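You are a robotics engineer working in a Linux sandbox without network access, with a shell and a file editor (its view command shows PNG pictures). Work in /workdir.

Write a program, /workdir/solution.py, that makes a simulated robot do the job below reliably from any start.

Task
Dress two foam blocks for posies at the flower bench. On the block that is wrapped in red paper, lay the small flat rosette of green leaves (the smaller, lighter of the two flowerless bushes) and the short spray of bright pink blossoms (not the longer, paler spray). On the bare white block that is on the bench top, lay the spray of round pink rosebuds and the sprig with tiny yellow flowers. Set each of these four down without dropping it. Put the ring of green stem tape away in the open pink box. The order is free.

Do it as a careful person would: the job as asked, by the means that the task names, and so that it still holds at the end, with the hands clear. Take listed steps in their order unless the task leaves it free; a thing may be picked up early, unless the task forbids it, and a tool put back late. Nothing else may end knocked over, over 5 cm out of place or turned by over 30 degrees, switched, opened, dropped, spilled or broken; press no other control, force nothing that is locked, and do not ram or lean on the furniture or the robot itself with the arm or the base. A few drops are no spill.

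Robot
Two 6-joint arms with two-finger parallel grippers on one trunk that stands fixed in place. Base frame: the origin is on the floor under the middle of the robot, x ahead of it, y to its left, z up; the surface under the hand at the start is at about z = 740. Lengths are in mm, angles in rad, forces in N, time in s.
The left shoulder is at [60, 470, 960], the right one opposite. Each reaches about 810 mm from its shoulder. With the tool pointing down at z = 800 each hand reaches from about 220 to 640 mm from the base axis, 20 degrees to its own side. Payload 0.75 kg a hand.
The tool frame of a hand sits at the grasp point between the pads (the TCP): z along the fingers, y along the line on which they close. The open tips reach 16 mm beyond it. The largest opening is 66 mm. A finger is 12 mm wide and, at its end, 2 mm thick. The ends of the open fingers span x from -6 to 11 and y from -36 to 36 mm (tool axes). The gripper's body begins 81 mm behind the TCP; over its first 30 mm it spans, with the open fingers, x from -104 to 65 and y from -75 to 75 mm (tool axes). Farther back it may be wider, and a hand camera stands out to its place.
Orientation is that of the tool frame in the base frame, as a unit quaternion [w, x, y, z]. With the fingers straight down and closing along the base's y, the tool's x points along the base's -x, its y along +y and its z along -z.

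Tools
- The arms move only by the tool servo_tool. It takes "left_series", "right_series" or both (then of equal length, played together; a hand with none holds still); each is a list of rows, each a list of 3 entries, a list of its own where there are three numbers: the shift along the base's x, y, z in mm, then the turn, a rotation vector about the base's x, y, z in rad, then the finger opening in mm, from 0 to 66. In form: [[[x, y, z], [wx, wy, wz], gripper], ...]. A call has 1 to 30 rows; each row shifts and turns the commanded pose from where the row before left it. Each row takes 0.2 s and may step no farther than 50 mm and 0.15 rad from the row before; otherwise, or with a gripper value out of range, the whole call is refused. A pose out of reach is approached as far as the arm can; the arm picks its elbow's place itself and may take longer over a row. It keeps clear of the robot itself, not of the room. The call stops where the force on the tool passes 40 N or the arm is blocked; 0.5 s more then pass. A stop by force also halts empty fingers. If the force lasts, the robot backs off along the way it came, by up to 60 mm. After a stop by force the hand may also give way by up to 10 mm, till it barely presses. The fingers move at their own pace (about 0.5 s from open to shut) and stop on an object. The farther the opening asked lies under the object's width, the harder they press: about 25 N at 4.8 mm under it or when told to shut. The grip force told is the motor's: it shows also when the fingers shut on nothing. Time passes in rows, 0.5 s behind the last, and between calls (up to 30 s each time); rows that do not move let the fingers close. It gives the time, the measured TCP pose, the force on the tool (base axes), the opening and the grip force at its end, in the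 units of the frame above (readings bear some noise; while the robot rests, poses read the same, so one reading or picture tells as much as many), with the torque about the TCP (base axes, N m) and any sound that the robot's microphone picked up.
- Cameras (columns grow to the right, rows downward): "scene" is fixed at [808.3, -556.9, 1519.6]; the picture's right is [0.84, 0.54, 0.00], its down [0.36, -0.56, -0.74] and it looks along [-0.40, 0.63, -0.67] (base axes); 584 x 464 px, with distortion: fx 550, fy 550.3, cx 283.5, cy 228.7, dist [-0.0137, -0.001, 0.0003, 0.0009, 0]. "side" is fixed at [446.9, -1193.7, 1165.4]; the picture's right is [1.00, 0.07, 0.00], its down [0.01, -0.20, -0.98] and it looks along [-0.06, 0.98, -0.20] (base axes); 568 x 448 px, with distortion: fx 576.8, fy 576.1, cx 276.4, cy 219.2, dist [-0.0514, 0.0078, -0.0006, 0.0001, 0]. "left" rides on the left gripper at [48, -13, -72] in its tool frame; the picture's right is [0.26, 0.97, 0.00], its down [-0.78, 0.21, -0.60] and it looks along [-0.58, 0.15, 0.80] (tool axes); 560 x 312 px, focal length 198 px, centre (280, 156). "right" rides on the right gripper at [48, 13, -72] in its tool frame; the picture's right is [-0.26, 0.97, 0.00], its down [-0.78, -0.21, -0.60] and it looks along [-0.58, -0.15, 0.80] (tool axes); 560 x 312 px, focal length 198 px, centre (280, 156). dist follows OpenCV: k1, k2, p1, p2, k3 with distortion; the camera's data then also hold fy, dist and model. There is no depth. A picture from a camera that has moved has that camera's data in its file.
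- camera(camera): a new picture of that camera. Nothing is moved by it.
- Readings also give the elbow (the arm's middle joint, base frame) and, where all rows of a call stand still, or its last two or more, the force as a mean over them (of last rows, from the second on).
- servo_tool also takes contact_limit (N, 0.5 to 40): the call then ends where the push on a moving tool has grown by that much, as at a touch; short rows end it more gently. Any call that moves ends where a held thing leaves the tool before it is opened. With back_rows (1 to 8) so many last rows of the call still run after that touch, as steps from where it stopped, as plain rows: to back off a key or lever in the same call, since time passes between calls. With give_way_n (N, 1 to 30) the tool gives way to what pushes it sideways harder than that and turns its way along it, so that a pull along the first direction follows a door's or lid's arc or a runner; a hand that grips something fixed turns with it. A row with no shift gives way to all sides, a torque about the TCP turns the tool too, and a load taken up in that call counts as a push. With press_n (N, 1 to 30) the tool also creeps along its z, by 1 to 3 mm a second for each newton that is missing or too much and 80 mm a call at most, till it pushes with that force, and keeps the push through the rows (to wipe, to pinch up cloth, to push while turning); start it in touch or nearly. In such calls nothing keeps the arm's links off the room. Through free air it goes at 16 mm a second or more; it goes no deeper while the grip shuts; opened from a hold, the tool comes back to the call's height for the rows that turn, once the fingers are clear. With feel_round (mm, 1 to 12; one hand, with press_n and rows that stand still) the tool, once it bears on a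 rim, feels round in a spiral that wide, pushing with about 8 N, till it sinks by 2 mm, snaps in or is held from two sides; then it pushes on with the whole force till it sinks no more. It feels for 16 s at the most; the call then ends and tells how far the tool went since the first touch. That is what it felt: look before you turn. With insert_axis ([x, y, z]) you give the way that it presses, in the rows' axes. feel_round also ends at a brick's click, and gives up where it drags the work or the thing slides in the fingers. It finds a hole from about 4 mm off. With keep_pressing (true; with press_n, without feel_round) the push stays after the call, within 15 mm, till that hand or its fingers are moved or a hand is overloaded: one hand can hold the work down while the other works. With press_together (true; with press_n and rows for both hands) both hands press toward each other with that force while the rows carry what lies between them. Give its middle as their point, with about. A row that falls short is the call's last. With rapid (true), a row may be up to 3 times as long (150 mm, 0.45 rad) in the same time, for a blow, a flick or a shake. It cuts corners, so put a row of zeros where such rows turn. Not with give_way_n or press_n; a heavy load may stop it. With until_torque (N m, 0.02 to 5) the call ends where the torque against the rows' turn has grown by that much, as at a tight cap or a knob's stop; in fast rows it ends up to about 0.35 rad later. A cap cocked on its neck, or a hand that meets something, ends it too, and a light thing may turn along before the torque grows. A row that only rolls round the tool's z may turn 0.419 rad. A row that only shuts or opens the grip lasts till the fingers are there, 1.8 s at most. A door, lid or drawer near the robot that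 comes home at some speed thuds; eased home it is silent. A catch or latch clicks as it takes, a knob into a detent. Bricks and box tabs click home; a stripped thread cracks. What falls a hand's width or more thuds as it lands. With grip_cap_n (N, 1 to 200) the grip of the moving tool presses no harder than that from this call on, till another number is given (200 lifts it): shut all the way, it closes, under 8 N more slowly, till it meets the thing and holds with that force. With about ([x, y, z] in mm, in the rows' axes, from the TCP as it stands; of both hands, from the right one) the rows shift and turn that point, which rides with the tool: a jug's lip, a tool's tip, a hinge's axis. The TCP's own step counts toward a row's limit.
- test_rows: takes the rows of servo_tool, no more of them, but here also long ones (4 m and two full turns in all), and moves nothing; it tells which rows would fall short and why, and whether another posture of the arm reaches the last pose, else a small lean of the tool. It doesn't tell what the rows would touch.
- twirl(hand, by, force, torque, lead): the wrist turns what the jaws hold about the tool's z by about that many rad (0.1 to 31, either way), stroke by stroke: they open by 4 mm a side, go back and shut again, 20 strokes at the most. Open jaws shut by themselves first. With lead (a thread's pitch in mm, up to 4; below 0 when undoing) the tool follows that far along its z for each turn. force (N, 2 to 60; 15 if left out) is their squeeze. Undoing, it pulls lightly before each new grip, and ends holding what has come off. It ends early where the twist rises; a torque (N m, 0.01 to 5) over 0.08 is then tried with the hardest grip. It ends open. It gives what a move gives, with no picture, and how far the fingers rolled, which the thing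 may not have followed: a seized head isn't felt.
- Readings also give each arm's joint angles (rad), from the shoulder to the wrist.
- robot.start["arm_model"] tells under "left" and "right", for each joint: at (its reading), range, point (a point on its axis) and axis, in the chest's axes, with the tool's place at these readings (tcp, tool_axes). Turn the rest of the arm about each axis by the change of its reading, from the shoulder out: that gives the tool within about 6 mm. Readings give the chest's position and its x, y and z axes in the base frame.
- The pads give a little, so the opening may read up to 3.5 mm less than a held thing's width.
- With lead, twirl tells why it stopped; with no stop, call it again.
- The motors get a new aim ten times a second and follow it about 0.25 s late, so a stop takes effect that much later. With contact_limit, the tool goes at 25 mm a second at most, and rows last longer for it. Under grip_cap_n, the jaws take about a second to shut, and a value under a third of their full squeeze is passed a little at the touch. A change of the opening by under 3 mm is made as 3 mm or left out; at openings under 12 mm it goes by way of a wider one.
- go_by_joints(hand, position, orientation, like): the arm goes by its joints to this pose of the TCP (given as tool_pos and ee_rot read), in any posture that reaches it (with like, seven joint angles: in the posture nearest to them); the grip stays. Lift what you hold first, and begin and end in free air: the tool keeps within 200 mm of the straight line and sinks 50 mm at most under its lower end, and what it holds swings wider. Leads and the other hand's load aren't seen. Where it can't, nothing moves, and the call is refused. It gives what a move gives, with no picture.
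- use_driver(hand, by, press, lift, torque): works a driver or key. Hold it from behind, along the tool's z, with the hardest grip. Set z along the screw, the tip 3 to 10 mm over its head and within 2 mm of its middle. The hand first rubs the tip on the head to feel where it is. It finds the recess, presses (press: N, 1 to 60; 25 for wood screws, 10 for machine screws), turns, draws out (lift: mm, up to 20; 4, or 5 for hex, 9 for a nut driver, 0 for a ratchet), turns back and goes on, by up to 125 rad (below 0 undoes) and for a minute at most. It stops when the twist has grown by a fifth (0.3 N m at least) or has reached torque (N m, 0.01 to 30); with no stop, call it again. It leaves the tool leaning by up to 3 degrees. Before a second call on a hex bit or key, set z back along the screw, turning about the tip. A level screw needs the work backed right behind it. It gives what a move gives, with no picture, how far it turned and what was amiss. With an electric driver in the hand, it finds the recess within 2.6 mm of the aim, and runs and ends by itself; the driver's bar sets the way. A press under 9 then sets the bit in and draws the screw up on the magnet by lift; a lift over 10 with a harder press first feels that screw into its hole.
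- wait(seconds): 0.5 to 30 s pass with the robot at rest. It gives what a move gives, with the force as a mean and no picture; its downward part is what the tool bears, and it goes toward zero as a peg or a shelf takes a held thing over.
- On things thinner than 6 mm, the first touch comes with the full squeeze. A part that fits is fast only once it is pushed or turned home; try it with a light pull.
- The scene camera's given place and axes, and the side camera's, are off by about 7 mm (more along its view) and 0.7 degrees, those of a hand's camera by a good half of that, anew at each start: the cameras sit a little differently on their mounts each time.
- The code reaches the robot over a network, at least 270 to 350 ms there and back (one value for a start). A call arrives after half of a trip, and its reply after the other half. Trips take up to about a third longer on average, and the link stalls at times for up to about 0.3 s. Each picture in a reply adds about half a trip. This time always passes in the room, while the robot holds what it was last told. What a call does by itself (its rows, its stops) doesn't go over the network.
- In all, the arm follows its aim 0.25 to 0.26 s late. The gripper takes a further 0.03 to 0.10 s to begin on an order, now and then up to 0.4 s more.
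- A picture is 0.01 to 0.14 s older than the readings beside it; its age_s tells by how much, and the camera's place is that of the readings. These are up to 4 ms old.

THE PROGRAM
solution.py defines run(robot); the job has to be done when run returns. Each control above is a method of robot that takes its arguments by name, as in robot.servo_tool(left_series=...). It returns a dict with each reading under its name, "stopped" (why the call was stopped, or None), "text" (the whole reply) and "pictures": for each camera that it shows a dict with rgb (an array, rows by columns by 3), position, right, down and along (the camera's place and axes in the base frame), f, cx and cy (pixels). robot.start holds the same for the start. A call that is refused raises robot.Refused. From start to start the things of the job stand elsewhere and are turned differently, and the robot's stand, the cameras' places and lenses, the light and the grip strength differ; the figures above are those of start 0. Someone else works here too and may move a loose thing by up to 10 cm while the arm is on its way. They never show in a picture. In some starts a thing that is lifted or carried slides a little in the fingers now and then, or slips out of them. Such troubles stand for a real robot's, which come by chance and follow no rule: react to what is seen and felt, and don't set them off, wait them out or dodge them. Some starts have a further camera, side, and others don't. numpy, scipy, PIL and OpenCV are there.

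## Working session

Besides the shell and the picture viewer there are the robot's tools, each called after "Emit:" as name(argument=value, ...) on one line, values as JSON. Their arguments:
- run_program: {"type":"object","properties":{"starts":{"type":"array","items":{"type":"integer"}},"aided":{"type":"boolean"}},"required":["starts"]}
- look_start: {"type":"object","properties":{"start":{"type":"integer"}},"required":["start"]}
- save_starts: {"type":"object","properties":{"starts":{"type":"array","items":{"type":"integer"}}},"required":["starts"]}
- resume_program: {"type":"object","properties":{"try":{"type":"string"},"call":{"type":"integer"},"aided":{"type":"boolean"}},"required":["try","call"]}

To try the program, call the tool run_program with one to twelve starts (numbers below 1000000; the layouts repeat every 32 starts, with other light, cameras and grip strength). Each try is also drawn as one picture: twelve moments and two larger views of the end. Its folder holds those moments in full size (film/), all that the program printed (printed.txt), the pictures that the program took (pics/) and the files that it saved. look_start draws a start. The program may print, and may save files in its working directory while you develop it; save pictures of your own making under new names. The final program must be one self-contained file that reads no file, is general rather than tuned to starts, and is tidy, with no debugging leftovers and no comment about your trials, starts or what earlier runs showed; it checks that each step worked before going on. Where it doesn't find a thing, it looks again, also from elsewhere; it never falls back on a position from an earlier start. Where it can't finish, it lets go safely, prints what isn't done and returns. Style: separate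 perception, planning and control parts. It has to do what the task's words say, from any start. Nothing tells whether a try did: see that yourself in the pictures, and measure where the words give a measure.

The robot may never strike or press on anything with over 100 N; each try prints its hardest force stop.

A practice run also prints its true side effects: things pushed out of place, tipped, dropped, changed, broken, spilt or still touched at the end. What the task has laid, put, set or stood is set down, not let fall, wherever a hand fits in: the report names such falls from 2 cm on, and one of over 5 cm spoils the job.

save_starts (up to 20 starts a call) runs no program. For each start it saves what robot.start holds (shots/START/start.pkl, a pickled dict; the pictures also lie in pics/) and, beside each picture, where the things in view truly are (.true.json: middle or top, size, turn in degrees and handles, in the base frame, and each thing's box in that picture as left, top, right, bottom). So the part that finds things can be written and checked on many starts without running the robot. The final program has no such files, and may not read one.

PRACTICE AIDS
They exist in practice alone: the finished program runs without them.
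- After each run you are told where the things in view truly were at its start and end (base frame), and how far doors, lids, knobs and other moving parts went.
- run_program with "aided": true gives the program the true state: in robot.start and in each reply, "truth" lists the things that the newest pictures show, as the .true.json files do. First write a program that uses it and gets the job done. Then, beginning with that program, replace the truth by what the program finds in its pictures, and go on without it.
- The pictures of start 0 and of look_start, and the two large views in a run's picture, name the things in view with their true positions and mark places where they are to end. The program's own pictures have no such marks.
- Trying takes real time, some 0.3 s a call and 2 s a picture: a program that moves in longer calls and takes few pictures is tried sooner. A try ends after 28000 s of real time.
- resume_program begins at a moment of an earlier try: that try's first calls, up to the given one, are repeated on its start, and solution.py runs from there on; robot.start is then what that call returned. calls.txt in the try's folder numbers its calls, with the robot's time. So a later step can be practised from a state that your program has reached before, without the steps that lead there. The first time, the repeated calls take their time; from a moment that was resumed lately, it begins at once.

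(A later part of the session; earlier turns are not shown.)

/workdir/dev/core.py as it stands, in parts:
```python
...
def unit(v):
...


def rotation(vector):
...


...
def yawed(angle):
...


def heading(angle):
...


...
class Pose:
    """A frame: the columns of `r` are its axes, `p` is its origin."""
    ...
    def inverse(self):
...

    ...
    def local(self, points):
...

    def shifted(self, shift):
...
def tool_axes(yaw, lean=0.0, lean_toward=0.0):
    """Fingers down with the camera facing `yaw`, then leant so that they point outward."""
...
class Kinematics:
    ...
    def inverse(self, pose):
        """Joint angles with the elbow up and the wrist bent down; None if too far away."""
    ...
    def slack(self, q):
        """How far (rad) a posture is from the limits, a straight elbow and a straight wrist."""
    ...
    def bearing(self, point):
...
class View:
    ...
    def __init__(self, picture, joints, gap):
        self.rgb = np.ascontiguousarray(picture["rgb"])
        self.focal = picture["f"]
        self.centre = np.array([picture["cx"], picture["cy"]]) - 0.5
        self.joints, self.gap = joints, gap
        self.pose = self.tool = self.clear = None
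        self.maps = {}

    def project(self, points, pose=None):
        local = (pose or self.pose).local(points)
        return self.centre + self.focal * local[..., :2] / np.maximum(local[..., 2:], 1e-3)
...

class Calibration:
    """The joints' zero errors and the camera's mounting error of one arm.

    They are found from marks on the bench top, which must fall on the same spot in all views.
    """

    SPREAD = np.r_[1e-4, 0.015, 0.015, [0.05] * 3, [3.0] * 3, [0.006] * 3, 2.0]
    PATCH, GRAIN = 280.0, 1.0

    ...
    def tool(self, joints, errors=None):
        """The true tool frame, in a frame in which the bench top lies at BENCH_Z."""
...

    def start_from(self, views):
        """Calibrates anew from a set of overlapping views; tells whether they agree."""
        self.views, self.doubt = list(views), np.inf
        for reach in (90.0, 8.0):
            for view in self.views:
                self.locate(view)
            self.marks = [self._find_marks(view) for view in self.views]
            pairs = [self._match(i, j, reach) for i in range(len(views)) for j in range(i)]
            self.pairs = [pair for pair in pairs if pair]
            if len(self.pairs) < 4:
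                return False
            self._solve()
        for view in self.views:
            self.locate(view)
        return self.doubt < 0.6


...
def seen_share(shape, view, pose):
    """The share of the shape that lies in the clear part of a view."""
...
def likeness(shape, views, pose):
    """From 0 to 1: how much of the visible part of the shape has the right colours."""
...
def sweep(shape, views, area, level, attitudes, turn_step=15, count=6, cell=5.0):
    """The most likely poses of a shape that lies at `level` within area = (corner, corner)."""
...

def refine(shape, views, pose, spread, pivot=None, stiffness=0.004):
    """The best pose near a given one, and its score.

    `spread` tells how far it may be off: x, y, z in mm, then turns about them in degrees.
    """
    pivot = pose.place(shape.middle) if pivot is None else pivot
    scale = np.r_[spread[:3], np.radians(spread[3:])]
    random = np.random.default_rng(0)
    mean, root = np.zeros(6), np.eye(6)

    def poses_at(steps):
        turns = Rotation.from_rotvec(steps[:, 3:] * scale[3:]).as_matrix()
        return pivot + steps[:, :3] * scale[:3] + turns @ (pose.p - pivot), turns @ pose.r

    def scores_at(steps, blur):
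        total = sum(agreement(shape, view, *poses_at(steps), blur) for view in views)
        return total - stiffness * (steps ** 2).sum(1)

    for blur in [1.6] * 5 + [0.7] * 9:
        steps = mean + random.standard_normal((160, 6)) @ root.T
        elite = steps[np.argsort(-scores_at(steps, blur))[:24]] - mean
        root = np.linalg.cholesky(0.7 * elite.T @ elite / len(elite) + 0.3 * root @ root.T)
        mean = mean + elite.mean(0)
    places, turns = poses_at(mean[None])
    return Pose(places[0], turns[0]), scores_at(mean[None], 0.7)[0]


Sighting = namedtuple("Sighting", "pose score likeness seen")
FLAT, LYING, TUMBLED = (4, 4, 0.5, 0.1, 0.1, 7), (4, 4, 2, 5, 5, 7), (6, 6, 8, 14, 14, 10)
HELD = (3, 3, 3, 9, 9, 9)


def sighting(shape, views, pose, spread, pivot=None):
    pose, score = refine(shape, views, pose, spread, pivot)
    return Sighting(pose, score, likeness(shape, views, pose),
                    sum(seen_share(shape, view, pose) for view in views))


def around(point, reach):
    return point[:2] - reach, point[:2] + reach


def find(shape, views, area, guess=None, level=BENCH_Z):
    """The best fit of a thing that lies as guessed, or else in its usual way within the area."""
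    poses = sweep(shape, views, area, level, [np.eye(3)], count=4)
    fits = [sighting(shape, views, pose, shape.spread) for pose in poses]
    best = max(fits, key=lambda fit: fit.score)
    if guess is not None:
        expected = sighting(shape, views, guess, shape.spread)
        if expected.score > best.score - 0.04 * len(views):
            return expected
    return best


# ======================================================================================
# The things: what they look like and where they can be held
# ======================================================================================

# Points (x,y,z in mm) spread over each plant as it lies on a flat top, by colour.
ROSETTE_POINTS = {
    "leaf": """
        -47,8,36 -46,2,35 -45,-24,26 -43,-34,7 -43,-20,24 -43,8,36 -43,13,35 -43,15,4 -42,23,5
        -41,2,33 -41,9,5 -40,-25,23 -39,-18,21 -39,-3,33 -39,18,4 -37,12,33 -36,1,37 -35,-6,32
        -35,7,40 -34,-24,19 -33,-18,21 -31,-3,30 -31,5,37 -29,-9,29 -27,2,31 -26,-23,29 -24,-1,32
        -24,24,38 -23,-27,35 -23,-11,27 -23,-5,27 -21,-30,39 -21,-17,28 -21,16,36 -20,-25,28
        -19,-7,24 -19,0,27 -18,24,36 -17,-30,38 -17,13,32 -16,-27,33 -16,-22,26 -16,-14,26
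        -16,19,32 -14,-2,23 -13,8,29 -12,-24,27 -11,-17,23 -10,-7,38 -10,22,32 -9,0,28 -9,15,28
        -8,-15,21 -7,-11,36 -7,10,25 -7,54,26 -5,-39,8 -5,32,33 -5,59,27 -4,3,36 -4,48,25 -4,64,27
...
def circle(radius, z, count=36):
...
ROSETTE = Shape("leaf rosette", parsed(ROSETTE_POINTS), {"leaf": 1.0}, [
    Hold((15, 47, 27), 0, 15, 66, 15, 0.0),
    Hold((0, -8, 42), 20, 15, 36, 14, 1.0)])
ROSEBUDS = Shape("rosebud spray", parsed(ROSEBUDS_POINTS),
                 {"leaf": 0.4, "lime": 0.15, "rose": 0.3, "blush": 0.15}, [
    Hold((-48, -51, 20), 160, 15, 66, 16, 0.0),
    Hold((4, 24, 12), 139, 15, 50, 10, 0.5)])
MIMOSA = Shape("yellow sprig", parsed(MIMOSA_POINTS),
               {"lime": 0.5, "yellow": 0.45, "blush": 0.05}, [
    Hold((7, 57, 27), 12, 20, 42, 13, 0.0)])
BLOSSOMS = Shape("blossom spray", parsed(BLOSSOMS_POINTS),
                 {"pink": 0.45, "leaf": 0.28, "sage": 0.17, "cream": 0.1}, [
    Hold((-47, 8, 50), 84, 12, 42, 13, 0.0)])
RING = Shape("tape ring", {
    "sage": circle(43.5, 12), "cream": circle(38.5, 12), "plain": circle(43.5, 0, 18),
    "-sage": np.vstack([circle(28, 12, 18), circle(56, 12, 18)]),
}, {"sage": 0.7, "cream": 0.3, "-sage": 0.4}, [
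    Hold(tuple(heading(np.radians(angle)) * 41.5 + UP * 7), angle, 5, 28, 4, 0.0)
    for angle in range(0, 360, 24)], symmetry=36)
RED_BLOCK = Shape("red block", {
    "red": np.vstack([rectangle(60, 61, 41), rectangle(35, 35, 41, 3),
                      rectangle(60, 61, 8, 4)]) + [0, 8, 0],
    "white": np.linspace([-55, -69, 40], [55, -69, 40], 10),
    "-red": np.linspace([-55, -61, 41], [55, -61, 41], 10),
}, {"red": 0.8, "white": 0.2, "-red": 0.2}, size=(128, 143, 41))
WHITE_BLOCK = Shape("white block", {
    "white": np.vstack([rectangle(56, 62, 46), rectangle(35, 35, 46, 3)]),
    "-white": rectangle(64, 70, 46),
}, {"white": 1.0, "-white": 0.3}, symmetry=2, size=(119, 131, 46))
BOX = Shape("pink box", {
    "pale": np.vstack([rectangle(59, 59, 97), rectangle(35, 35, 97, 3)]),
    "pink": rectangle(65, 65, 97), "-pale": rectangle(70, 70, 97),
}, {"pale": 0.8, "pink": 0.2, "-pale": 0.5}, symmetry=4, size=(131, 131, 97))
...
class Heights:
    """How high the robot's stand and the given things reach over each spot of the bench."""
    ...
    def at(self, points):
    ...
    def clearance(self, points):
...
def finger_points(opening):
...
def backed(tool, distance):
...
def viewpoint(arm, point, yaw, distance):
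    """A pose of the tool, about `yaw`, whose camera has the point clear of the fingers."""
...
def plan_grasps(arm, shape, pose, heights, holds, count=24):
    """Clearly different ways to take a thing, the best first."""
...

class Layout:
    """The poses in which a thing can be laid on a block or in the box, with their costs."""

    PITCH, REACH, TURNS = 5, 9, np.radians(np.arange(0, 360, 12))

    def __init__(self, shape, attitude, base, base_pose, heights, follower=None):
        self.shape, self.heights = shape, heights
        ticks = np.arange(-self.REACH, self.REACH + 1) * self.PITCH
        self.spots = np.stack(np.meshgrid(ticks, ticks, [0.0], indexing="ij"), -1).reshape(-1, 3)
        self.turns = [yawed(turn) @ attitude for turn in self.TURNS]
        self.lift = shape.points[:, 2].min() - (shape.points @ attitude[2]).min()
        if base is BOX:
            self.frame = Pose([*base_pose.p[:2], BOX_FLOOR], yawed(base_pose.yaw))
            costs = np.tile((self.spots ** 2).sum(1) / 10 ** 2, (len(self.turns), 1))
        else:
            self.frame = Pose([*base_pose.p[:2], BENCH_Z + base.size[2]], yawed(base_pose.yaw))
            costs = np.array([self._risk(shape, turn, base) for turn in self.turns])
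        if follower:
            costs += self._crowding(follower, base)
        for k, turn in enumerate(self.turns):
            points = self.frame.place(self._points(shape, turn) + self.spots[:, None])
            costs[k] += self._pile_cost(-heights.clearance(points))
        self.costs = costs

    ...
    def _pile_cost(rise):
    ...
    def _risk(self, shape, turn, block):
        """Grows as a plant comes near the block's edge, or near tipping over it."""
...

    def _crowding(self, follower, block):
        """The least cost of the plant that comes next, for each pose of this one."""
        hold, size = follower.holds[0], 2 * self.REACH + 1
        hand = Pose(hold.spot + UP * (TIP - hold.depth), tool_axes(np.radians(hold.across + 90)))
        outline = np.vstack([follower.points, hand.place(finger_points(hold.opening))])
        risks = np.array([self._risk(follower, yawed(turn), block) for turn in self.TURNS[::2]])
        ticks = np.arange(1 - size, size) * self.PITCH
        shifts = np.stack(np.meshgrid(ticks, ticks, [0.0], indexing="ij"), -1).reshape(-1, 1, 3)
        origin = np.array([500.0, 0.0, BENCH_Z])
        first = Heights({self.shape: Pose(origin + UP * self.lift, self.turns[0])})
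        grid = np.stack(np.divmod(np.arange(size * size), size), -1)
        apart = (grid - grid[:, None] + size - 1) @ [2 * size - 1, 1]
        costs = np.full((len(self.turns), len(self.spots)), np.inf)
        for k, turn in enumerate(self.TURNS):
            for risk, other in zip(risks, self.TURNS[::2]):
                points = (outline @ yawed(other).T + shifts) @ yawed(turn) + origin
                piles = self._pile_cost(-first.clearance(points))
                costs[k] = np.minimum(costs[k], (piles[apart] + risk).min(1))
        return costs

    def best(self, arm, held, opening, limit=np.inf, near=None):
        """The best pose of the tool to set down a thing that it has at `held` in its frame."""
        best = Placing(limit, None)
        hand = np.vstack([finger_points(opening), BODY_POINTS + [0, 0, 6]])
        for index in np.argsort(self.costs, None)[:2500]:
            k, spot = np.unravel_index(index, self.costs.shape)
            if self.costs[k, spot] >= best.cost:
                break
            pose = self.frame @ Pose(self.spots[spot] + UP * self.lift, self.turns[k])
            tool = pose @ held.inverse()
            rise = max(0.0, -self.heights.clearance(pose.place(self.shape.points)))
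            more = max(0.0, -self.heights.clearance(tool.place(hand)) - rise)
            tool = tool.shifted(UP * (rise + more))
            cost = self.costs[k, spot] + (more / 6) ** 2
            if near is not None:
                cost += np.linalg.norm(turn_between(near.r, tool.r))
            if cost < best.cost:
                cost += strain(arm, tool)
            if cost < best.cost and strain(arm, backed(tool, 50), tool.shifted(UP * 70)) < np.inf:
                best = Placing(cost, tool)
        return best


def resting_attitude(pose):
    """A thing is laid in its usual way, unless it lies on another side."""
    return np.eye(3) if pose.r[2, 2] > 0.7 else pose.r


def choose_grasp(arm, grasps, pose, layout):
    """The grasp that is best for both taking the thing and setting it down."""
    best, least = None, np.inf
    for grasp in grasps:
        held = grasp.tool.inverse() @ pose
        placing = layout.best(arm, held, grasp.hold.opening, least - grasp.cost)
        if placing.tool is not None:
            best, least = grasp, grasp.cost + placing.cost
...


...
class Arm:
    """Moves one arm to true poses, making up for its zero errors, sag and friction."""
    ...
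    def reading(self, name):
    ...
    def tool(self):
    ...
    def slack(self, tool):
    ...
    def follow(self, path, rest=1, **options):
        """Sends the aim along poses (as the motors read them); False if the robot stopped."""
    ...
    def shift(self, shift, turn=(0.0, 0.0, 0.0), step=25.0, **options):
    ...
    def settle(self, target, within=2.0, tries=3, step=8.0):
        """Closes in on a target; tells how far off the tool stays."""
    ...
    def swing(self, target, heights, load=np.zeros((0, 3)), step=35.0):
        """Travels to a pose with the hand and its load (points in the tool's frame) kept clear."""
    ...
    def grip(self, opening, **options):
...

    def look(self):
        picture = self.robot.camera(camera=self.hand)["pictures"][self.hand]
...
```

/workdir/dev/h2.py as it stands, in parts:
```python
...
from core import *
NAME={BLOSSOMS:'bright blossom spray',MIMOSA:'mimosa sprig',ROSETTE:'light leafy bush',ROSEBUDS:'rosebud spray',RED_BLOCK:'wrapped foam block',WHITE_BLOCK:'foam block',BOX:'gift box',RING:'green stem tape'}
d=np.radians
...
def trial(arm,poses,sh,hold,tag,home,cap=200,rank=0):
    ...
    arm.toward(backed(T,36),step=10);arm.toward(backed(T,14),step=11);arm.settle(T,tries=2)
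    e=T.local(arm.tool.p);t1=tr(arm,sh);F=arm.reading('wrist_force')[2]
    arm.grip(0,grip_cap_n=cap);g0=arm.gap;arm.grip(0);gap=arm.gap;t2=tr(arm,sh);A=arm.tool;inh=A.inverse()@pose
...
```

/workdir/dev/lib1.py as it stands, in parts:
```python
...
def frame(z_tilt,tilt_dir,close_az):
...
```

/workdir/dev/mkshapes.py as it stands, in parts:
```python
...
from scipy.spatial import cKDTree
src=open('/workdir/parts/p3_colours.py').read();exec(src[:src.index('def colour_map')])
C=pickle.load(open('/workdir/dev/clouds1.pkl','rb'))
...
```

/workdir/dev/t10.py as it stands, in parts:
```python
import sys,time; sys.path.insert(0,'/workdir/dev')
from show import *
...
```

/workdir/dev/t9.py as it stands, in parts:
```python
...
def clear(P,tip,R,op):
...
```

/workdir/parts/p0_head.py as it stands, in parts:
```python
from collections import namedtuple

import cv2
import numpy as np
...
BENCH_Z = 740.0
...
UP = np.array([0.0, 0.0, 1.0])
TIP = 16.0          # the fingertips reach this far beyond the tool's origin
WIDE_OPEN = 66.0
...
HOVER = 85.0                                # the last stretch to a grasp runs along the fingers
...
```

View /workdir/view/m0.png

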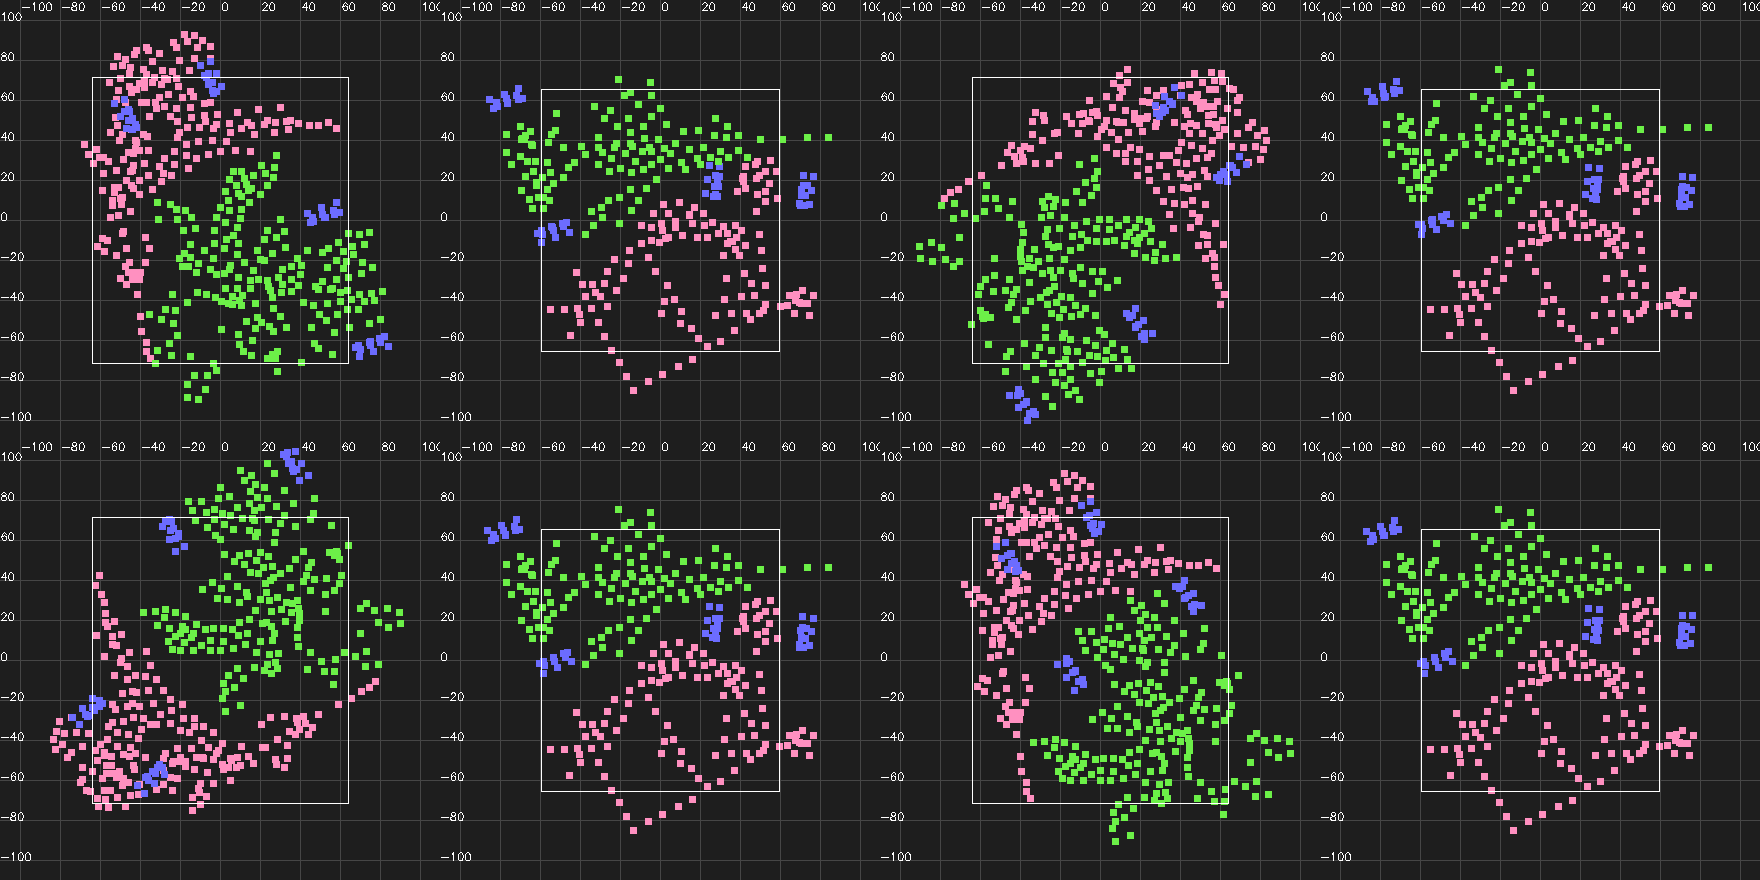

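```bash
cd /workdir; python - <<'E'
p='/workdir/parts/p5_plan.py';s=open(p).read()
a=s.index('    def _crowding(');b=s.index('    def best(')
s=s[:a]+'''    def _crowding(self, follower, block):
        """The least cost of the plant that comes next, for each pose of this one."""
        hold = follower.holds[0]
        hand = Pose(hold.spot + UP * (TIP - hold.depth), tool_axes(np.radians(hold.across + 90)))
        outline = np.vstack([follower.points, hand.place(finger_points(hold.opening))])
        origin = np.array([500.0, 0.0, BENCH_Z])
        first = Heights({self.shape: Pose(origin + UP * self.lift, self.turns[0])})
        shifts = grid(44, Heights.CELL)[:, None] + origin
        piles = np.array([self._pile_cost(-first.clearance(outline @ yawed(turn).T + shifts))
                          for turn in self.TURNS])
        risks = [self._risk(follower, yawed(turn), block) for turn in self.TURNS]
        costs = np.full((len(self.TURNS), len(self.spots)), np.inf)
        for k, turn in enumerate(self.TURNS):
            apart = (self.spots - self.spots[:, None]) @ yawed(turn) / Heights.CELL
            cells = (np.rint(apart[..., :2]).astype(int) + 44) @ [89, 1]
            for other, risk in enumerate(risks):
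                costs[k] = np.minimum(costs[k], (piles[other - k][cells] + risk).min(1))
        return costs

'''+s[b:]
s=s.replace('''        ticks = np.arange(-self.REACH, self.REACH + 1) * self.PITCH
        self.spots = np.stack(np.meshgrid(ticks, ticks, [0.0], indexing="ij"), -1).reshape(-1, 3)
''','''        self.spots = grid(9, 5.0)
''').replace("    PITCH, REACH, TURNS = 5, 9, np","    TURNS = np")
s=s.replace('''class Layout:''','''def grid(steps, pitch):
    ticks = np.arange(-steps, steps + 1) * pitch
    return np.stack(np.meshgrid(ticks, ticks, [0.0], indexing="ij"), -1).reshape(-1, 3)


class Layout:''')
s=s.replace('''def resting_attitude''','''def lies_on(shape, pose, base, base_pose):
    """Whether a thing lies well on a block, or in the box."""
    half = np.array(base.size[:2]) / 2
    centres = base_pose.local(pose.place([shape.middle, UP * shape.middle[2]]))
    inset = (half - np.abs(centres[:, :2])).min()
    if base is BOX:
        return inset > 25 and centres[0, 2] < 45
    lowest = base_pose.local(pose.place(shape.points))[:, 2].min() - base.size[2]
    return inset > 16 and -24 < lowest < 30


def resting_attitude''')
open(p,'w').write(s)

p='/workdir/parts/p2_camera.py';s=open(p).read()
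s=s.replace('''class Calibration:''','''    def without(self, points):
        """The same view, with whatever lies about these points taken as hidden."""
        view, hidden = copy(self), np.zeros(self.clear.shape, np.uint8)
        for pixel, depth in zip(self.project(points), self.pose.local(points)[:, 2]):
            if depth > 15:
                cv2.circle(hidden, np.int32(pixel).tolist(), int(7 * self.focal / depth), 1, -1)
        view.clear, view.maps = self.clear & (hidden == 0), {}
        return view


class Calibration:''').replace("        self.maps = {}\n\n\n    def without","        self.maps = {}\n\n    def without")
open(p,'w').write(s)
p='/workdir/parts/p0_head.py';s=open(p).read()
s=s.replace("from collections import namedtuple\n","from collections import namedtuple\nfrom copy import copy\n")
open(p,'w').write(s)

p='/workdir/parts/p3_colours.py';s=open(p).read()
s=s[:s.index('Sighting = ')]+'''Sighting = namedtuple("Sighting", "pose score likeness seen")
FLAT, LYING, TUMBLED = (4, 4, 0.5, 0.1, 0.1, 7), (4, 4, 2, 5, 5, 7), (6, 6, 8, 14, 14, 10)
SLID = (6, 6, 0.1, 0.1, 0.1, 2)
PLAUSIBLE, CERTAIN = 0.5, 0.72


def sighting(shape, views, pose, spread):
    pose, score = refine(shape, views, pose, spread)
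    return Sighting(pose, score, likeness(shape, views, pose),
                    sum(seen_share(shape, view, pose) for view in views))


def around(point, reach):
    return point[:2] - reach, point[:2] + reach


def other_sides(shape):
    """The attitudes in which a thing might lie after a tumble: those with its weight low."""
    steps = np.arange(100) + 0.5
    ups = [heading(2.4 * k) * np.sqrt(1 - z * z) + UP * z for k, z in zip(steps, 1 - steps / 50)]
    ups.sort(key=lambda up: ((shape.middle - shape.points) @ up).max())
    return [rotation(unit(np.cross(up, UP)) * np.arccos(up[2])) for up in ups[:45]]


def find(shape, views, area, guess=None):
    """The best fit of a thing that lies as guessed, or else in its usual way within the area."""
    fits = [sighting(shape, views, pose, shape.spread)
            for pose in sweep(shape, views, area, BENCH_Z, [np.eye(3)], count=4)]
    best = max(fits, key=lambda fit: fit.score)
    if guess is not None:
        expected = sighting(shape, views, guess, shape.spread)
        if shape.holds and guess.p[2] > BENCH_Z + 15:
            expected = sighting(shape, views, expected.pose, TUMBLED)
        if expected.score > best.score - 0.04 * len(views):
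            return expected
    return best


def find_tumbled(shape, views, area):
    """The best fit of a thing that may lie on any side, and on other things."""
    fits = [sighting(shape, views, pose, TUMBLED) for lift in (0, 22, 44)
            for pose in sweep(shape, views, area, BENCH_Z + lift, other_sides(shape), 20)]
    return sighting(shape, views, max(fits, key=lambda fit: fit.score).pose, LYING)


def has_moved(shape, view, pose):
    """Whether a view shows that a thing is no longer at a pose."""
    if seen_share(shape, view, pose) < 0.15:
        return False
    fit = sighting(shape, [view], pose, SLID)
    return fit.likeness < PLAUSIBLE or shape.distance(pose, fit.pose) > 8


'''
s=s.replace("def refine(shape, views, pose, spread, pivot=None, stiffness=0.004):","def refine(shape, views, pose, spread, stiffness=0.004):").replace("pivot = pose.place(shape.middle) if pivot is None else pivot","pivot = pose.place(shape.middle)")
open(p,'w').write(s)
E
cat > parts/p7_job.py <<'E'
# ======================================================================================
# The job
# ======================================================================================

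# Poses from which each hand looks over its side of the bench: place, yaw, lean and its direction.
SURVEYS = {
    "left": [((400, 260, 980), -150, 20, -30), ((380, 150, 960), -60, 0, 0),
             ((330, 290, 1000), 0, 0, 0), ((380, 380, 960), 70, 20, -100),
             ((420, 330, 950), 110, 25, 30), ((560, 230, 960), -20, 10, -20)],
    "right": [((330, -130, 970), 50, 0, 0), ((300, -200, 950), 0, 0, 0),
              ((370, -130, 960), -70, 25, 60), ((330, -270, 980), 90, 15, -90),
              ((430, -190, 950), 170, 25, 20)],
}
AREAS = {"left": ((180, -130), (790, 730)), "right": ((180, -480), (560, 200))}
PARKING = {"left": (330, 430, 1020), "right": (330, -430, 1020)}
PLANT_GRIP, RING_GRIP = 9, 20


class Trouble(Exception):
    """A step that did not work out."""


class Worker:
    """One arm with its camera; `poses` holds where the things were last seen."""

    def __init__(self, robot, hand, poses):
        self.arm, self.poses = Arm(robot, hand), poses
        self.held = None

    def heights(self, without=None):
        return Heights({shape: pose for shape, pose in self.poses.items() if shape is not without})

    def travel(self, target):
        if self.held is None:
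            self.arm.swing(target, self.heights())
            return
        shape, in_hand = self.held
        self.arm.swing(target, self.heights(shape), in_hand.place(shape.points))
        self.check_hold()

    def check_hold(self):
        shape, in_hand = self.held
        self.poses[shape] = self.arm.tool @ in_hand
        if not self.arm.holding:
            raise Trouble(f"the {shape.name} slipped from the fingers")

    def park(self):
        self.travel(Pose(PARKING[self.arm.hand], tool_axes(0.0)))

    # Looking

    def survey(self, turn=0.0):
        views = []
        for place, yaw, lean, toward in SURVEYS[self.arm.hand]:
            target = Pose(place, tool_axes(*np.radians([yaw + turn, lean, toward])))
            if self.arm.slack(target) > 0:
                self.travel(target)
                views.append(self.arm.look())
        return views

    def get_bearings(self, shapes):
        """Calibrates the arm and notes where the things are."""
        views = self.survey()
        for turn in (25, -25):
            if self.arm.calibration.start_from(views):
                break
            views += self.survey(turn)
        for shape in shapes:
            fit = find(shape, views, AREAS[self.arm.hand])
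            if fit.likeness > PLAUSIBLE:
                self.poses[shape] = fit.pose

    def look_round(self, point, distance, turn=0.0):
        views = []
        for side in (-55, 55):
            yaw = self.arm.kinematics.bearing(point) + np.radians(side + turn)
            target = viewpoint(self.arm, point, yaw, distance)
            if target is not None:
                self.travel(target)
                views.append(self.arm.look())
        return views

    def uncovered(self, shape, views):
        """Views for finding a block: the plants that lie about don't count against it."""
        covers = [pose.place(other.points) for other, pose in self.poses.items() if other.holds]
        if shape.holds or not covers:
            return views
        return [view.without(np.vstack(covers)) for view in views]

    def identify(self, shape, views, area):
        if not views:
            return None
        views = self.uncovered(shape, views)
        fit = find(shape, views, area, self.poses.get(shape))
        if shape.holds and fit.likeness < CERTAIN:
            tumbled = find_tumbled(shape, views, area)
            if tumbled.score > fit.score + 0.08 * len(views):
                fit = tumbled
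        return fit if fit.likeness > PLAUSIBLE and fit.seen > 0.5 else None

    def examine(self, shape):
        """Finds a thing afresh, by a search if need be; returns close views of it."""
        for turn in (0, 30, -30, 60, -60):
            if shape in self.poses:
                middle = self.poses[shape].place(shape.middle)
                views = self.look_round(middle, 270 if shape.size else 235, turn)
                fit = self.identify(shape, views, around(middle, 140))
                if fit:
                    self.poses[shape] = fit.pose
                    if np.linalg.norm(fit.pose.place(shape.middle) - middle) < 45:
                        return views
                    continue
                del self.poses[shape]
            fit = self.identify(shape, self.survey(turn), AREAS[self.arm.hand])
            if fit:
                self.poses[shape] = fit.pose
        raise Trouble(f"the {shape.name} can't be found")

    # Handling

    def layout(self, shape, attitude, base, follower):
        return Layout(shape, attitude, base, self.poses[base], self.heights(shape), follower)

    def take(self, shape, base, follower):
        """Picks a thing up in a way that suits its place; returns the hold and its attitude."""
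        arm = self.arm
        views = self.examine(shape)
        pose = self.poses[shape]
        attitude = resting_attitude(pose)
        grasps = plan_grasps(arm, shape, pose, self.heights(shape), shape.holds)
        grasp = choose_grasp(arm, grasps, pose, self.layout(shape, attitude, base, follower))
        if grasp is None:
            raise Trouble(f"the {shape.name} is out of reach")
        on_thing = pose.inverse() @ grasp.tool
        self.travel(backed(grasp.tool, HOVER))
        for distance in (42, 36):
            views.append(arm.look())
            if has_moved(shape, views[-1], pose):
                raise Trouble(f"the {shape.name} has moved")
            pose = self.poses[shape] = refine(shape, views, pose, shape.spread)[0]
            if distance < 40:
                arm.opening = grasp.hold.opening
            arm.toward(backed(pose @ on_thing, distance), step=15)
        if not arm.toward(backed(pose @ on_thing, 14), step=11) or arm.settle(pose @ on_thing) > 9:
            raise Trouble(f"the fingers can't get round the {shape.name}")
        arm.squeeze(RING_GRIP if shape is RING else PLANT_GRIP)
        if not arm.holding:
            raise Trouble(f"the fingers missed the {shape.name}")
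        self.held = shape, arm.tool.inverse() @ pose
        arm.shift(UP * 40, step=10)
        self.check_hold()
        return grasp.hold, attitude

    def lay(self, base, follower, hold, attitude):
        """Sets the held thing down on a block, or in the box, and lets go."""
        arm, (shape, in_hand) = self.arm, self.held
        placing = None
        for confirmed in range(5):
            layout = self.layout(shape, attitude, base, follower)
            placing = layout.best(arm, in_hand, hold.opening)
            if placing.tool is None:
                raise Trouble(f"the {base.name} is out of reach")
            rim = self.heights(shape).at(placing.tool.p + grid(12, 5.0)).max()
            self.travel(placing.tool.shifted(UP * max(70, rim + 40 - layout.frame.p[2])))
            views = self.uncovered(base, [arm.look()])
            if not has_moved(base, views[0], self.poses[base]):
                break
            self.examine(base)
        else:
            raise Trouble(f"the {base.name} can't be made out")
        arm.toward(placing.tool.shifted(UP * 45), step=20)
        for height, step in ((18, 12), (1, 8)):
            self.check_hold()
            arm.settle(placing.tool.shifted(UP * height), within=3, tries=2, step=step)
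        self.check_hold()
        self.let_go(hold.opening)

    def let_go(self, opening):
        arm = self.arm
        self.held = None
        arm.grip(opening)
        arm.shift(-45 * arm.tool.r[:, 2], step=10, rest=0)
        arm.shift(UP * 50)
        arm.opening = WIDE_OPEN

    def is_placed(self, shape, base):
        views = self.examine(shape)
        covered = self.uncovered(base, views)
        if any(has_moved(base, view, self.poses[base]) for view in covered):
            self.examine(base)
        return lies_on(shape, self.poses[shape], base, self.poses[base])

    def place(self, shape, base, follower=None):
        """Brings a thing to its place, with a few tries; tells whether it is there."""
        for _ in range(6):
            try:
                if base not in self.poses:
                    self.examine(base)
                self.lay(base, follower, *self.take(shape, base, follower))
                if self.is_placed(shape, base):
                    return True
            except Trouble as trouble:
                print(f"Trying again: {trouble}.")
                self.let_go(WIDE_OPEN)
        return False


def run(robot):
    poses = {}
    right, left = Worker(robot, "right", poses), Worker(robot, "left", poses)
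    right.get_bearings([BOX, RING, RED_BLOCK])
    done = {RING: right.place(RING, BOX)}
    right.park()
    left.get_bearings([RED_BLOCK, WHITE_BLOCK, BLOSSOMS, ROSETTE, MIMOSA, ROSEBUDS])
    for first, second, block in ((BLOSSOMS, ROSETTE, RED_BLOCK), (MIMOSA, ROSEBUDS, WHITE_BLOCK)):
        done[first] = left.place(first, block, second)
        done[second] = left.place(second, block)
    left.park()
    for shape in done:
        if not done[shape]:
            print(f"Not done: the {shape.name} is not in its place.")
E
python - <<'E'
p='/workdir/parts/p6_arm.py';s=open(p).read()
s=s.replace('''    def look(self):''','''    def squeeze(self, force):
        self.grip(0, grip_cap_n=force)
        self.follow([], rest=3)

    def look(self):''')
open(p,'w').write(s)
E
sh dev/mk.sh
cat > dev/spy.py <<'E'
"""Practice wrapper: logs steps, truth and views while core.run works."""
import sys,os,pickle,time,functools; sys.path.insert(0,'/workdir/dev')
import core
from core import *
NAME={BLOSSOMS:'bright blossom spray',MIMOSA:'mimosa sprig',ROSETTE:'light leafy bush',ROSEBUDS:'rosebud spray',RED_BLOCK:'wrapped foam block',WHITE_BLOCK:'foam block',BOX:'gift box',RING:'green stem tape'}
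SHORT={v:k.name.split()[0] for k,v in NAME.items()}
LOG=[];T={};N=[0,0.0];EV=[]
def log(*a):LOG.append(f'{N[0]:3d} t{N[1]:.0f} '+' '.join(str(x) for x in a))
def f0(v):return ','.join(f'{x:.0f}' for x in v)
def tv(t):return np.array([*t['centre'],t['yaw'],t['tilt']],float)
class Spy:
    def __init__(s,r):s.r=r;s.start=r.start;s.Refused=r.Refused;s.held=None;s.note(r.start)
    def note(s,r):
        N[1]=r.get('t',N[1])
        for t in r.get('truth',[]):
            n=t['name']
            if n in SHORT:
                v=tv(t);o=T.get(n)
                if o is not None and n!=s.held and (np.abs(v-o)[:3].max()>2.5 or abs((v[3]-o[3]+180)%360-180)>3 and n!='green stem tape'):log('  ~',SHORT[n],f0(o),'->',f0(v))
                T[n]=v
    def servo_tool(s,**k):
        r=s.r.servo_tool(**k);N[0]+=1;s.note(r)
        if r['stopped']:log('  STOP',r['stopped'][:90])
        if 'thud' in r['text']:log('  THUD')
        return r
    def camera(s,**k):
        r=s.r.camera(**k);N[0]+=1;s.note(r);return r
def wrap(cls,name,after=None,before=None):
    f=getattr(cls,name)
    @functools.wraps(f)
    def g(*a,**k):
        if before:before(*a,**k)
        try:r=f(*a,**k)
        except Trouble as e:log('!',name,e);raise
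        if after:after(r,*a,**k)
        return r
    setattr(cls,name,g)
def run(robot,job=None):
    spy=Spy(robot)
    def ident(r,w,sh,views,area):
        EV.append(('identify',N[0],sh.name,[strip(v) for v in views],r,dict(T)))
        log('identify',sh.name,len(views),None if r is None else f'L{r.likeness:.2f} seen{r.seen:.1f} at {f0(r.pose.p)} y{np.degrees(r.pose.yaw):.0f} t{np.degrees(np.arccos(r.pose.r[2,2])):.0f}','true',f0(T.get(NAME[sh],[])))
    def strip(v):
        v=copy(v);v.maps={};return v
    wrap(Worker,'identify',ident)
    def mv(r,sh,v,p):
        EV.append(('moved',N[0],sh.name,[strip(v)],p,dict(T)));f=sighting(sh,[v],p,SLID)
        log(' moved?',sh.name,r,f'L{f.likeness:.2f} seen{f.seen:.2f} d{sh.distance(p,f.pose):.0f}')
    wrap(core,'has_moved',mv)
    wrap(Calibration,'start_from',lambda r,c,v:log('calibrated',r,f'{c.doubt:.2f}',c.errors[6:9].round(1),c.errors[12].round(1)))
    wrap(core,'choose_grasp',lambda g,arm,G,pose,lay:log('grasp',None if g is None else f'hold{lay.shape.holds.index(g.hold) if g.hold in lay.shape.holds else -1} c{g.cost:.1f} lean{np.degrees(np.arccos(-g.tool.r[2,2])):.0f} slack{arm.slack(g.tool):.2f} side{g.tool.local(pose.place(lay.shape.middle))[0]:.0f}'))
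    wrap(Arm,'settle',lambda r,a,t,**k:log(' settle',f0(a.tool.p-t.p),'z',f'{a.tool.p[2]:.0f}','F',f0(a.reading('wrist_force'))))
    wrap(Arm,'squeeze',lambda r,a,f:log(' squeeze',f'gap{a.gap:.1f}'))
    ref={}
    def hold(r,w):
        sh,ih=w.held;n=NAME[sh];spy.held=n
        if n in T:
            loc=w.arm.tool.local(T[n][:3]);ref.setdefault(n,(loc,T[n][4]));d=loc-ref[n][0]
            if np.abs(d).max()>6 or abs(T[n][4]-ref[n][1])>8:log(' in hand',f0(d),f't{T[n][4]-ref[n][1]:.0f} gap{w.arm.gap:.1f}')
    wrap(Worker,'check_hold',hold)
    def letgo(w,o):log('let go',f'gap{w.arm.gap:.1f}',f0(T.get(spy.held,[])));spy.held=None;ref.clear()
    wrap(Worker,'let_go',None,letgo)
    def placed(r,w,sh,base):
        s=''
        if NAME[sh] in T and NAME[base] in T:
            a,b=T[NAME[sh]],T[NAME[base]];s='true '+f0(yawed(-np.radians(b[3]))@(a[:3]-b[:3]))+f' t{a[4]:.0f}'
        log('PLACED',sh.name,r,'est',f0(w.poses[base].local(w.poses[sh].p)),s)
    wrap(Worker,'is_placed',placed)
    for n in('take','lay','examine'):wrap(Worker,n)
    try:(job or core.run)(spy)
    finally:
        open('log.txt','w').write('\n'.join(LOG)+'\n');pickle.dump(EV,open('ev.pkl','wb'))
E
cat > solution.py <<'E'
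import sys; sys.path.insert(0,'/workdir/dev')
from spy import run
E
python dev/t10.py | head -4; df -h /workdir | tail -1
```

```text
1 blossom spray min1.21 g0.87/0.87 h0 p1.21 lean24 [-10.  20.  41.] sl0.55 4.0 0.0 0.0
1 leaf rosette min0.55 g0.02/0.02 h0 p0.55 lean0 [ 15. -30.  44.] sl0.67 0.2 0.2 0.0
1 yellow sprig min1.73 g1.02/1.02 h0 p1.73 lean22 [ 20. -30.  46.] sl0.58 2.9 0.1 0.0
1 rosebud spray min1.02 g0.80/0.80 h0 p1.02 lean0 [ 5. 25. 49.] sl0.68 0.1 0.2 0.0
/dev/vda        252G  2.2G   79G   3% /
```

Emit:
run_program(starts=[1], aided=true)

```text
start 1: the program ran to its end; ended at 1133 s after 475 calls; force stops 0; side effects: none; picture: runs/011_start1/film.png
truly, at the start (base frame, mm): light leafy bush middle [287.0, 261.0, 766.0], turned -178.0 degrees; wrapped foam block middle [356.0, 84.0, 761.0], turned 103.0 degrees; rosebud spray middle [407.0, 479.0, 756.0], turned 11.0 degrees; foam block middle [445.0, 262.0, 763.0], turned 9.0 degrees; mimosa sprig middle [590.0, 68.0, 759.0], turned -91.0 degrees; bright blossom spray middle [735.0, 269.0, 766.0], turned -90.0 degrees; green stem tape middle [282.0, -152.0, 746.0], turned 166.0 degrees; gift box middle [335.0, -311.0, 788.0], turned -108.0 degrees
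truly, at the end (base frame, mm): light leafy bush middle [385.0, 108.0, 807.0], turned -169.0 degrees; wrapped foam block middle [356.0, 85.0, 761.0], turned 103.0 degrees; rosebud spray middle [445.0, 292.0, 800.0], turned -30.0 degrees; foam block middle [446.0, 262.0, 763.0], turned 9.0 degrees; mimosa sprig middle [466.0, 234.0, 801.0], turned -105.0 degrees; bright blossom spray middle [340.0, 70.0, 807.0], turned -61.0 degrees; green stem tape middle [335.0, -303.0, 750.0], turned 37.0 degrees; gift box middle [334.0, -314.0, 788.0], turned -109.0 degrees; gold wrapping sheet middle [587.0, -273.0, 747.0], its own corners [[499.0, -201.0, 750.0], [515.0, -362.0, 740.0], [674.0, -348.0, 740.0], [660.0, -184.0, 740.0]], 100% lying open; small grey offcut middle [640.0, -343.0, 747.0], its own corners [[617.0, -278.0, 754.0], [621.0, -346.0, 745.0], [662.0, -454.0, 741.0], [660.0, -293.0, 753.0]], 100% lying open; strip of tape middle [194.0, 732.0, 740.0], its own corners [[164.0, 737.0, 740.0], [164.0, 725.0, 740.0], [224.0, 726.0, 740.0], [224.0, 738.0, 740.0]], 100% lying open
Trying again: the tape ring can't be found.
Trying again: the tape ring can't be found.
Trying again: the tape ring can't be found.
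Trying again: the tape ring can't be found.
Trying again: the tape ring can't be found.
Trying again: the tape ring can't be found.
Not done: the tape ring is not in its place.
```

```bash
cd /workdir; cat runs/011_start1/log.txt
```

```text
 10 t21 calibrated True 0.17 [ 3.3  0.3 -2.9] -1.7
 14 t37 identify tape ring 2 L0.82 seen2.0 at 267,-148,738 y9 t0 true 282,-152,746,166,0
 14 t37 grasp hold2 c0.3 lean0 slack0.62 side2
 16 t42  moved? tape ring False L0.89 seen1.00 d1
 18 t44  moved? tape ring False L0.84 seen0.82 d2
 21 t50  settle 1,-0,1 z 759 F 2,4,5
 23 t53  squeeze gap7.1
 24 t55   ~ tape 282,-153,746,166,0 -> 277,-160,769,167,2
 25 t60  in hand -21,-8,-2 t-1 gap7.1
 26 t60  moved? pink box False L0.79 seen0.53 d3
 27 t63  in hand -23,-7,0 t-1 gap7.1
 28 t65  settle 1,-2,1 z 819 F 2,0,7
 28 t65  in hand -22,-6,1 t-1 gap7.1
 29 t67  settle -1,1,0 z 802 F 2,2,5
 29 t67  in hand -23,-6,1 t-2 gap7.1
 29 t67 let go gap7.1 338,-300,789,42,0
 30 t68   ~ tape 338,-300,789,42,0 -> 336,-300,750,39,0
 31 t70   ~ tape 336,-300,750,39,0 -> 335,-303,750,37,0
 36 t79 identify tape ring 2 None true 335,-303,750,37,0
 46 t101 identify tape ring 5 None true 335,-303,750,37,0
 56 t126 identify tape ring 5 None true 335,-303,750,37,0
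 66 t152 identify tape ring 5 None true 335,-303,750,37,0
 74 t171 identify tape ring 4 None true 335,-303,750,37,0
 84 t197 identify tape ring 5 None true 335,-303,750,37,0
 84 t197 ! examine the tape ring can't be found
 84 t197 ! is_placed the tape ring can't be found
 84 t197 let go gap65.9 
 97 t226 identify tape ring 5 None true 335,-303,750,37,0
107 t250 identify tape ring 5 None true 335,-303,750,37,0
117 t276 identify tape ring 5 None true 335,-303,750,37,0
125 t295 identify tape ring 4 None true 335,-303,750,37,0
135 t321 identify tape ring 5 None true 335,-303,750,37,0
135 t321 ! examine the tape ring can't be found
135 t321 ! take the tape ring can't be found
135 t321 let go gap65.9 
148 t350 identify tape ring 5 None true 335,-303,750,37,0
158 t374 identify tape ring 5 None true 335,-303,750,37,0
168 t401 identify tape ring 5 None true 335,-303,750,37,0
176 t419 identify tape ring 4 None true 335,-303,750,37,0
186 t445 identify tape ring 5 None true 335,-303,750,37,0
186 t445 ! examine the tape ring can't be found
186 t445 ! take the tape ring can't be found
186 t445 let go gap65.9 
199 t474 identify tape ring 5 None true 335,-303,750,37,0
209 t499 identify tape ring 5 None true 335,-303,750,37,0
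219 t526 identify tape ring 5 None true 335,-303,750,37,0
227 t545 identify tape ring 4 None true 335,-303,750,37,0
237 t571 identify tape ring 5 None true 335,-303,750,37,0
237 t571 ! examine the tape ring can't be found
237 t571 ! take the tape ring can't be found
237 t571 let go gap65.9 
250 t600 identify tape ring 5 None true 335,-303,750,37,0
260 t624 identify tape ring 5 None true 335,-303,750,37,0
270 t651 identify tape ring 5 None true 335,-303,750,37,0
278 t670 identify tape ring 4 None true 335,-303,750,37,0
288 t697 identify tape ring 5 None true 335,-303,750,37,0
288 t697 ! examine the tape ring can't be found
288 t697 ! take the tape ring can't be found
288 t697 let go gap65.9 
301 t726 identify tape ring 5 None true 335,-303,750,37,0
311 t751 identify tape ring 5 None true 335,-303,750,37,0
321 t779 identify tape ring 5 None true 335,-303,750,37,0
329 t798 identify tape ring 4 None true 335,-303,750,37,0
339 t824 identify tape ring 5 None true 335,-303,750,37,0
339 t824 ! examine the tape ring can't be found
339 t824 ! take the tape ring can't be found
339 t824 let go gap65.9 
355 t862 calibrated True 0.21 [ 0.2  0.3 -7.6] -5.9
359 t879 identify blossom spray 2 L0.86 seen2.0 at 734,270,737 y0 t2 true 735,269,766,-90,9
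359 t879 grasp hold0 c0.8 lean24 slack0.18 side14
362 t895  moved? blossom spray False L0.83 seen0.90 d1
364 t897  moved? blossom spray False L0.85 seen1.00 d1
367 t902  settle -1,1,-1 z 788 F -25,8,4
368 t905   ~ blossom 735,269,766,-90,9 -> 736,265,766,-100,9
369 t906  squeeze gap12.9
370 t909   ~ blossom 736,265,766,-100,9 -> 730,266,776,-101,10
372 t919  moved? red block False L0.70 seen0.21 d8
375 t924  settle -1,0,1 z 852 F -3,7,2
376 t925  settle -1,-0,1 z 835 F -2,2,4
376 t925 let go gap8.8 341,70,814,-61,12
377 t927   ~ blossom 341,70,814,-61,12 -> 340,66,812,-61,12
378 t929   ~ blossom 340,66,812,-61,12 -> 340,70,807,-61,9
383 t938 identify blossom spray 2 L0.86 seen2.0 at 344,71,776 y30 t3 true 340,70,807,-61,9
383 t938  moved? red block False L0.87 seen0.48 d1
383 t938  moved? red block False L0.89 seen0.63 d1
383 t938 PLACED blossom spray True est -15,15,37 true -11,19,46 t9
387 t948 identify leaf rosette 2 L0.88 seen2.0 at 286,262,735 y1 t4 true 287,261,766,-178,2
387 t948 grasp hold0 c0.0 lean0 slack0.34 side-41
389 t954  moved? leaf rosette False L0.90 seen0.93 d1
391 t956  moved? leaf rosette False L0.91 seen0.87 d2
396 t964  settle -0,1,-1 z 764 F -3,4,5
398 t968  squeeze gap46.1
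399 t970   ~ leaf 286,260,766,-176,2 -> 282,263,797,-176,2
401 t973  moved? red block True L0.71 seen0.30 d8
405 t981 identify red block 2 L0.87 seen1.0 at 356,87,739 y103 t0 true 356,85,761,103,0
407 t986  moved? red block False L0.67 seen0.31 d2
409 t989  settle 2,1,-1 z 825 F 4,-1,5
410 t991  settle 1,-1,-0 z 808 F 3,-2,6
410 t991 let go gap46.1 385,109,814,-169,7
411 t993   ~ leaf 385,109,814,-169,7 -> 385,108,807,-169,2
417 t1004 identify leaf rosette 2 L0.89 seen2.0 at 387,110,773 y9 t3 true 385,108,807,-169,2
417 t1004  moved? red block True L0.48 seen0.29 d9
421 t1014 identify red block 2 L0.66 seen0.6 at 356,88,739 y103 t0 true 356,85,761,103,0
421 t1014 PLACED leaf rosette True est 14,-35,34 true 16,-33,46 t2
425 t1024 identify yellow sprig 2 L0.92 seen2.0 at 591,67,737 y-0 t3 true 590,68,759,-91,33
425 t1024 grasp hold0 c1.1 lean22 slack0.18 side-43
427 t1034  moved? yellow sprig False L0.95 seen0.93 d2
429 t1036  moved? yellow sprig False L0.93 seen0.72 d1
432 t1041  settle 0,-0,1 z 767 F -23,14,4
434 t1047  squeeze gap12.9
435 t1049   ~ yellow 589,67,760,-92,34 -> 584,71,773,-89,32
437 t1056  moved? white block False L0.96 seen0.57 d3
440 t1061  settle -1,1,-3 z 830 F -6,2,3
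441 t1063  settle -0,0,0 z 816 F -10,3,3
441 t1063 let go gap9.2 466,239,811,-105,33
442 t1065   ~ yellow 466,239,811,-105,33 -> 467,234,801,-105,23
448 t1076 identify yellow sprig 2 L0.87 seen2.0 at 466,236,779 y-16 t8 true 466,234,801,-105,22
448 t1076  moved? white block False L0.89 seen0.49 d3
448 t1076  moved? white block False L0.95 seen0.68 d3
448 t1076 PLACED yellow sprig True est 20,-32,39 true 16,-31,38 t22
452 t1085 identify rosebud spray 2 L0.88 seen2.0 at 407,477,737 y-0 t1 true 407,479,756,11,26
452 t1085 grasp hold0 c0.8 lean0 slack0.34 side44
454 t1093  moved? rosebud spray False L0.65 seen0.85 d3
456 t1095  moved? rosebud spray False L0.56 seen0.83 d3
459 t1100  settle 0,-0,0 z 758 F 3,-2,5
461 t1105  squeeze gap37.7
462 t1107   ~ rosebud 407,478,756,8,26 -> 400,480,786,8,28
464 t1110  moved? white block False L0.36 seen0.05 d3
466 t1114  settle -0,-1,2 z 825 F 4,-1,7
467 t1115  settle -1,-1,-0 z 806 F 3,-2,6
467 t1115 let go gap28.1 444,291,806,-31,26
468 t1118   ~ rosebud 444,291,806,-31,26 -> 445,292,800,-30,24
474 t1130 identify rosebud spray 2 L0.82 seen2.0 at 441,290,780 y-42 t4 true 445,292,800,-30,24
474 t1130  moved? white block False L0.61 seen0.32 d3
474 t1130  moved? white block False L0.84 seen0.31 d2
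474 t1130 PLACED rosebud spray True est 3,25,41 true 4,30,37 t24
```

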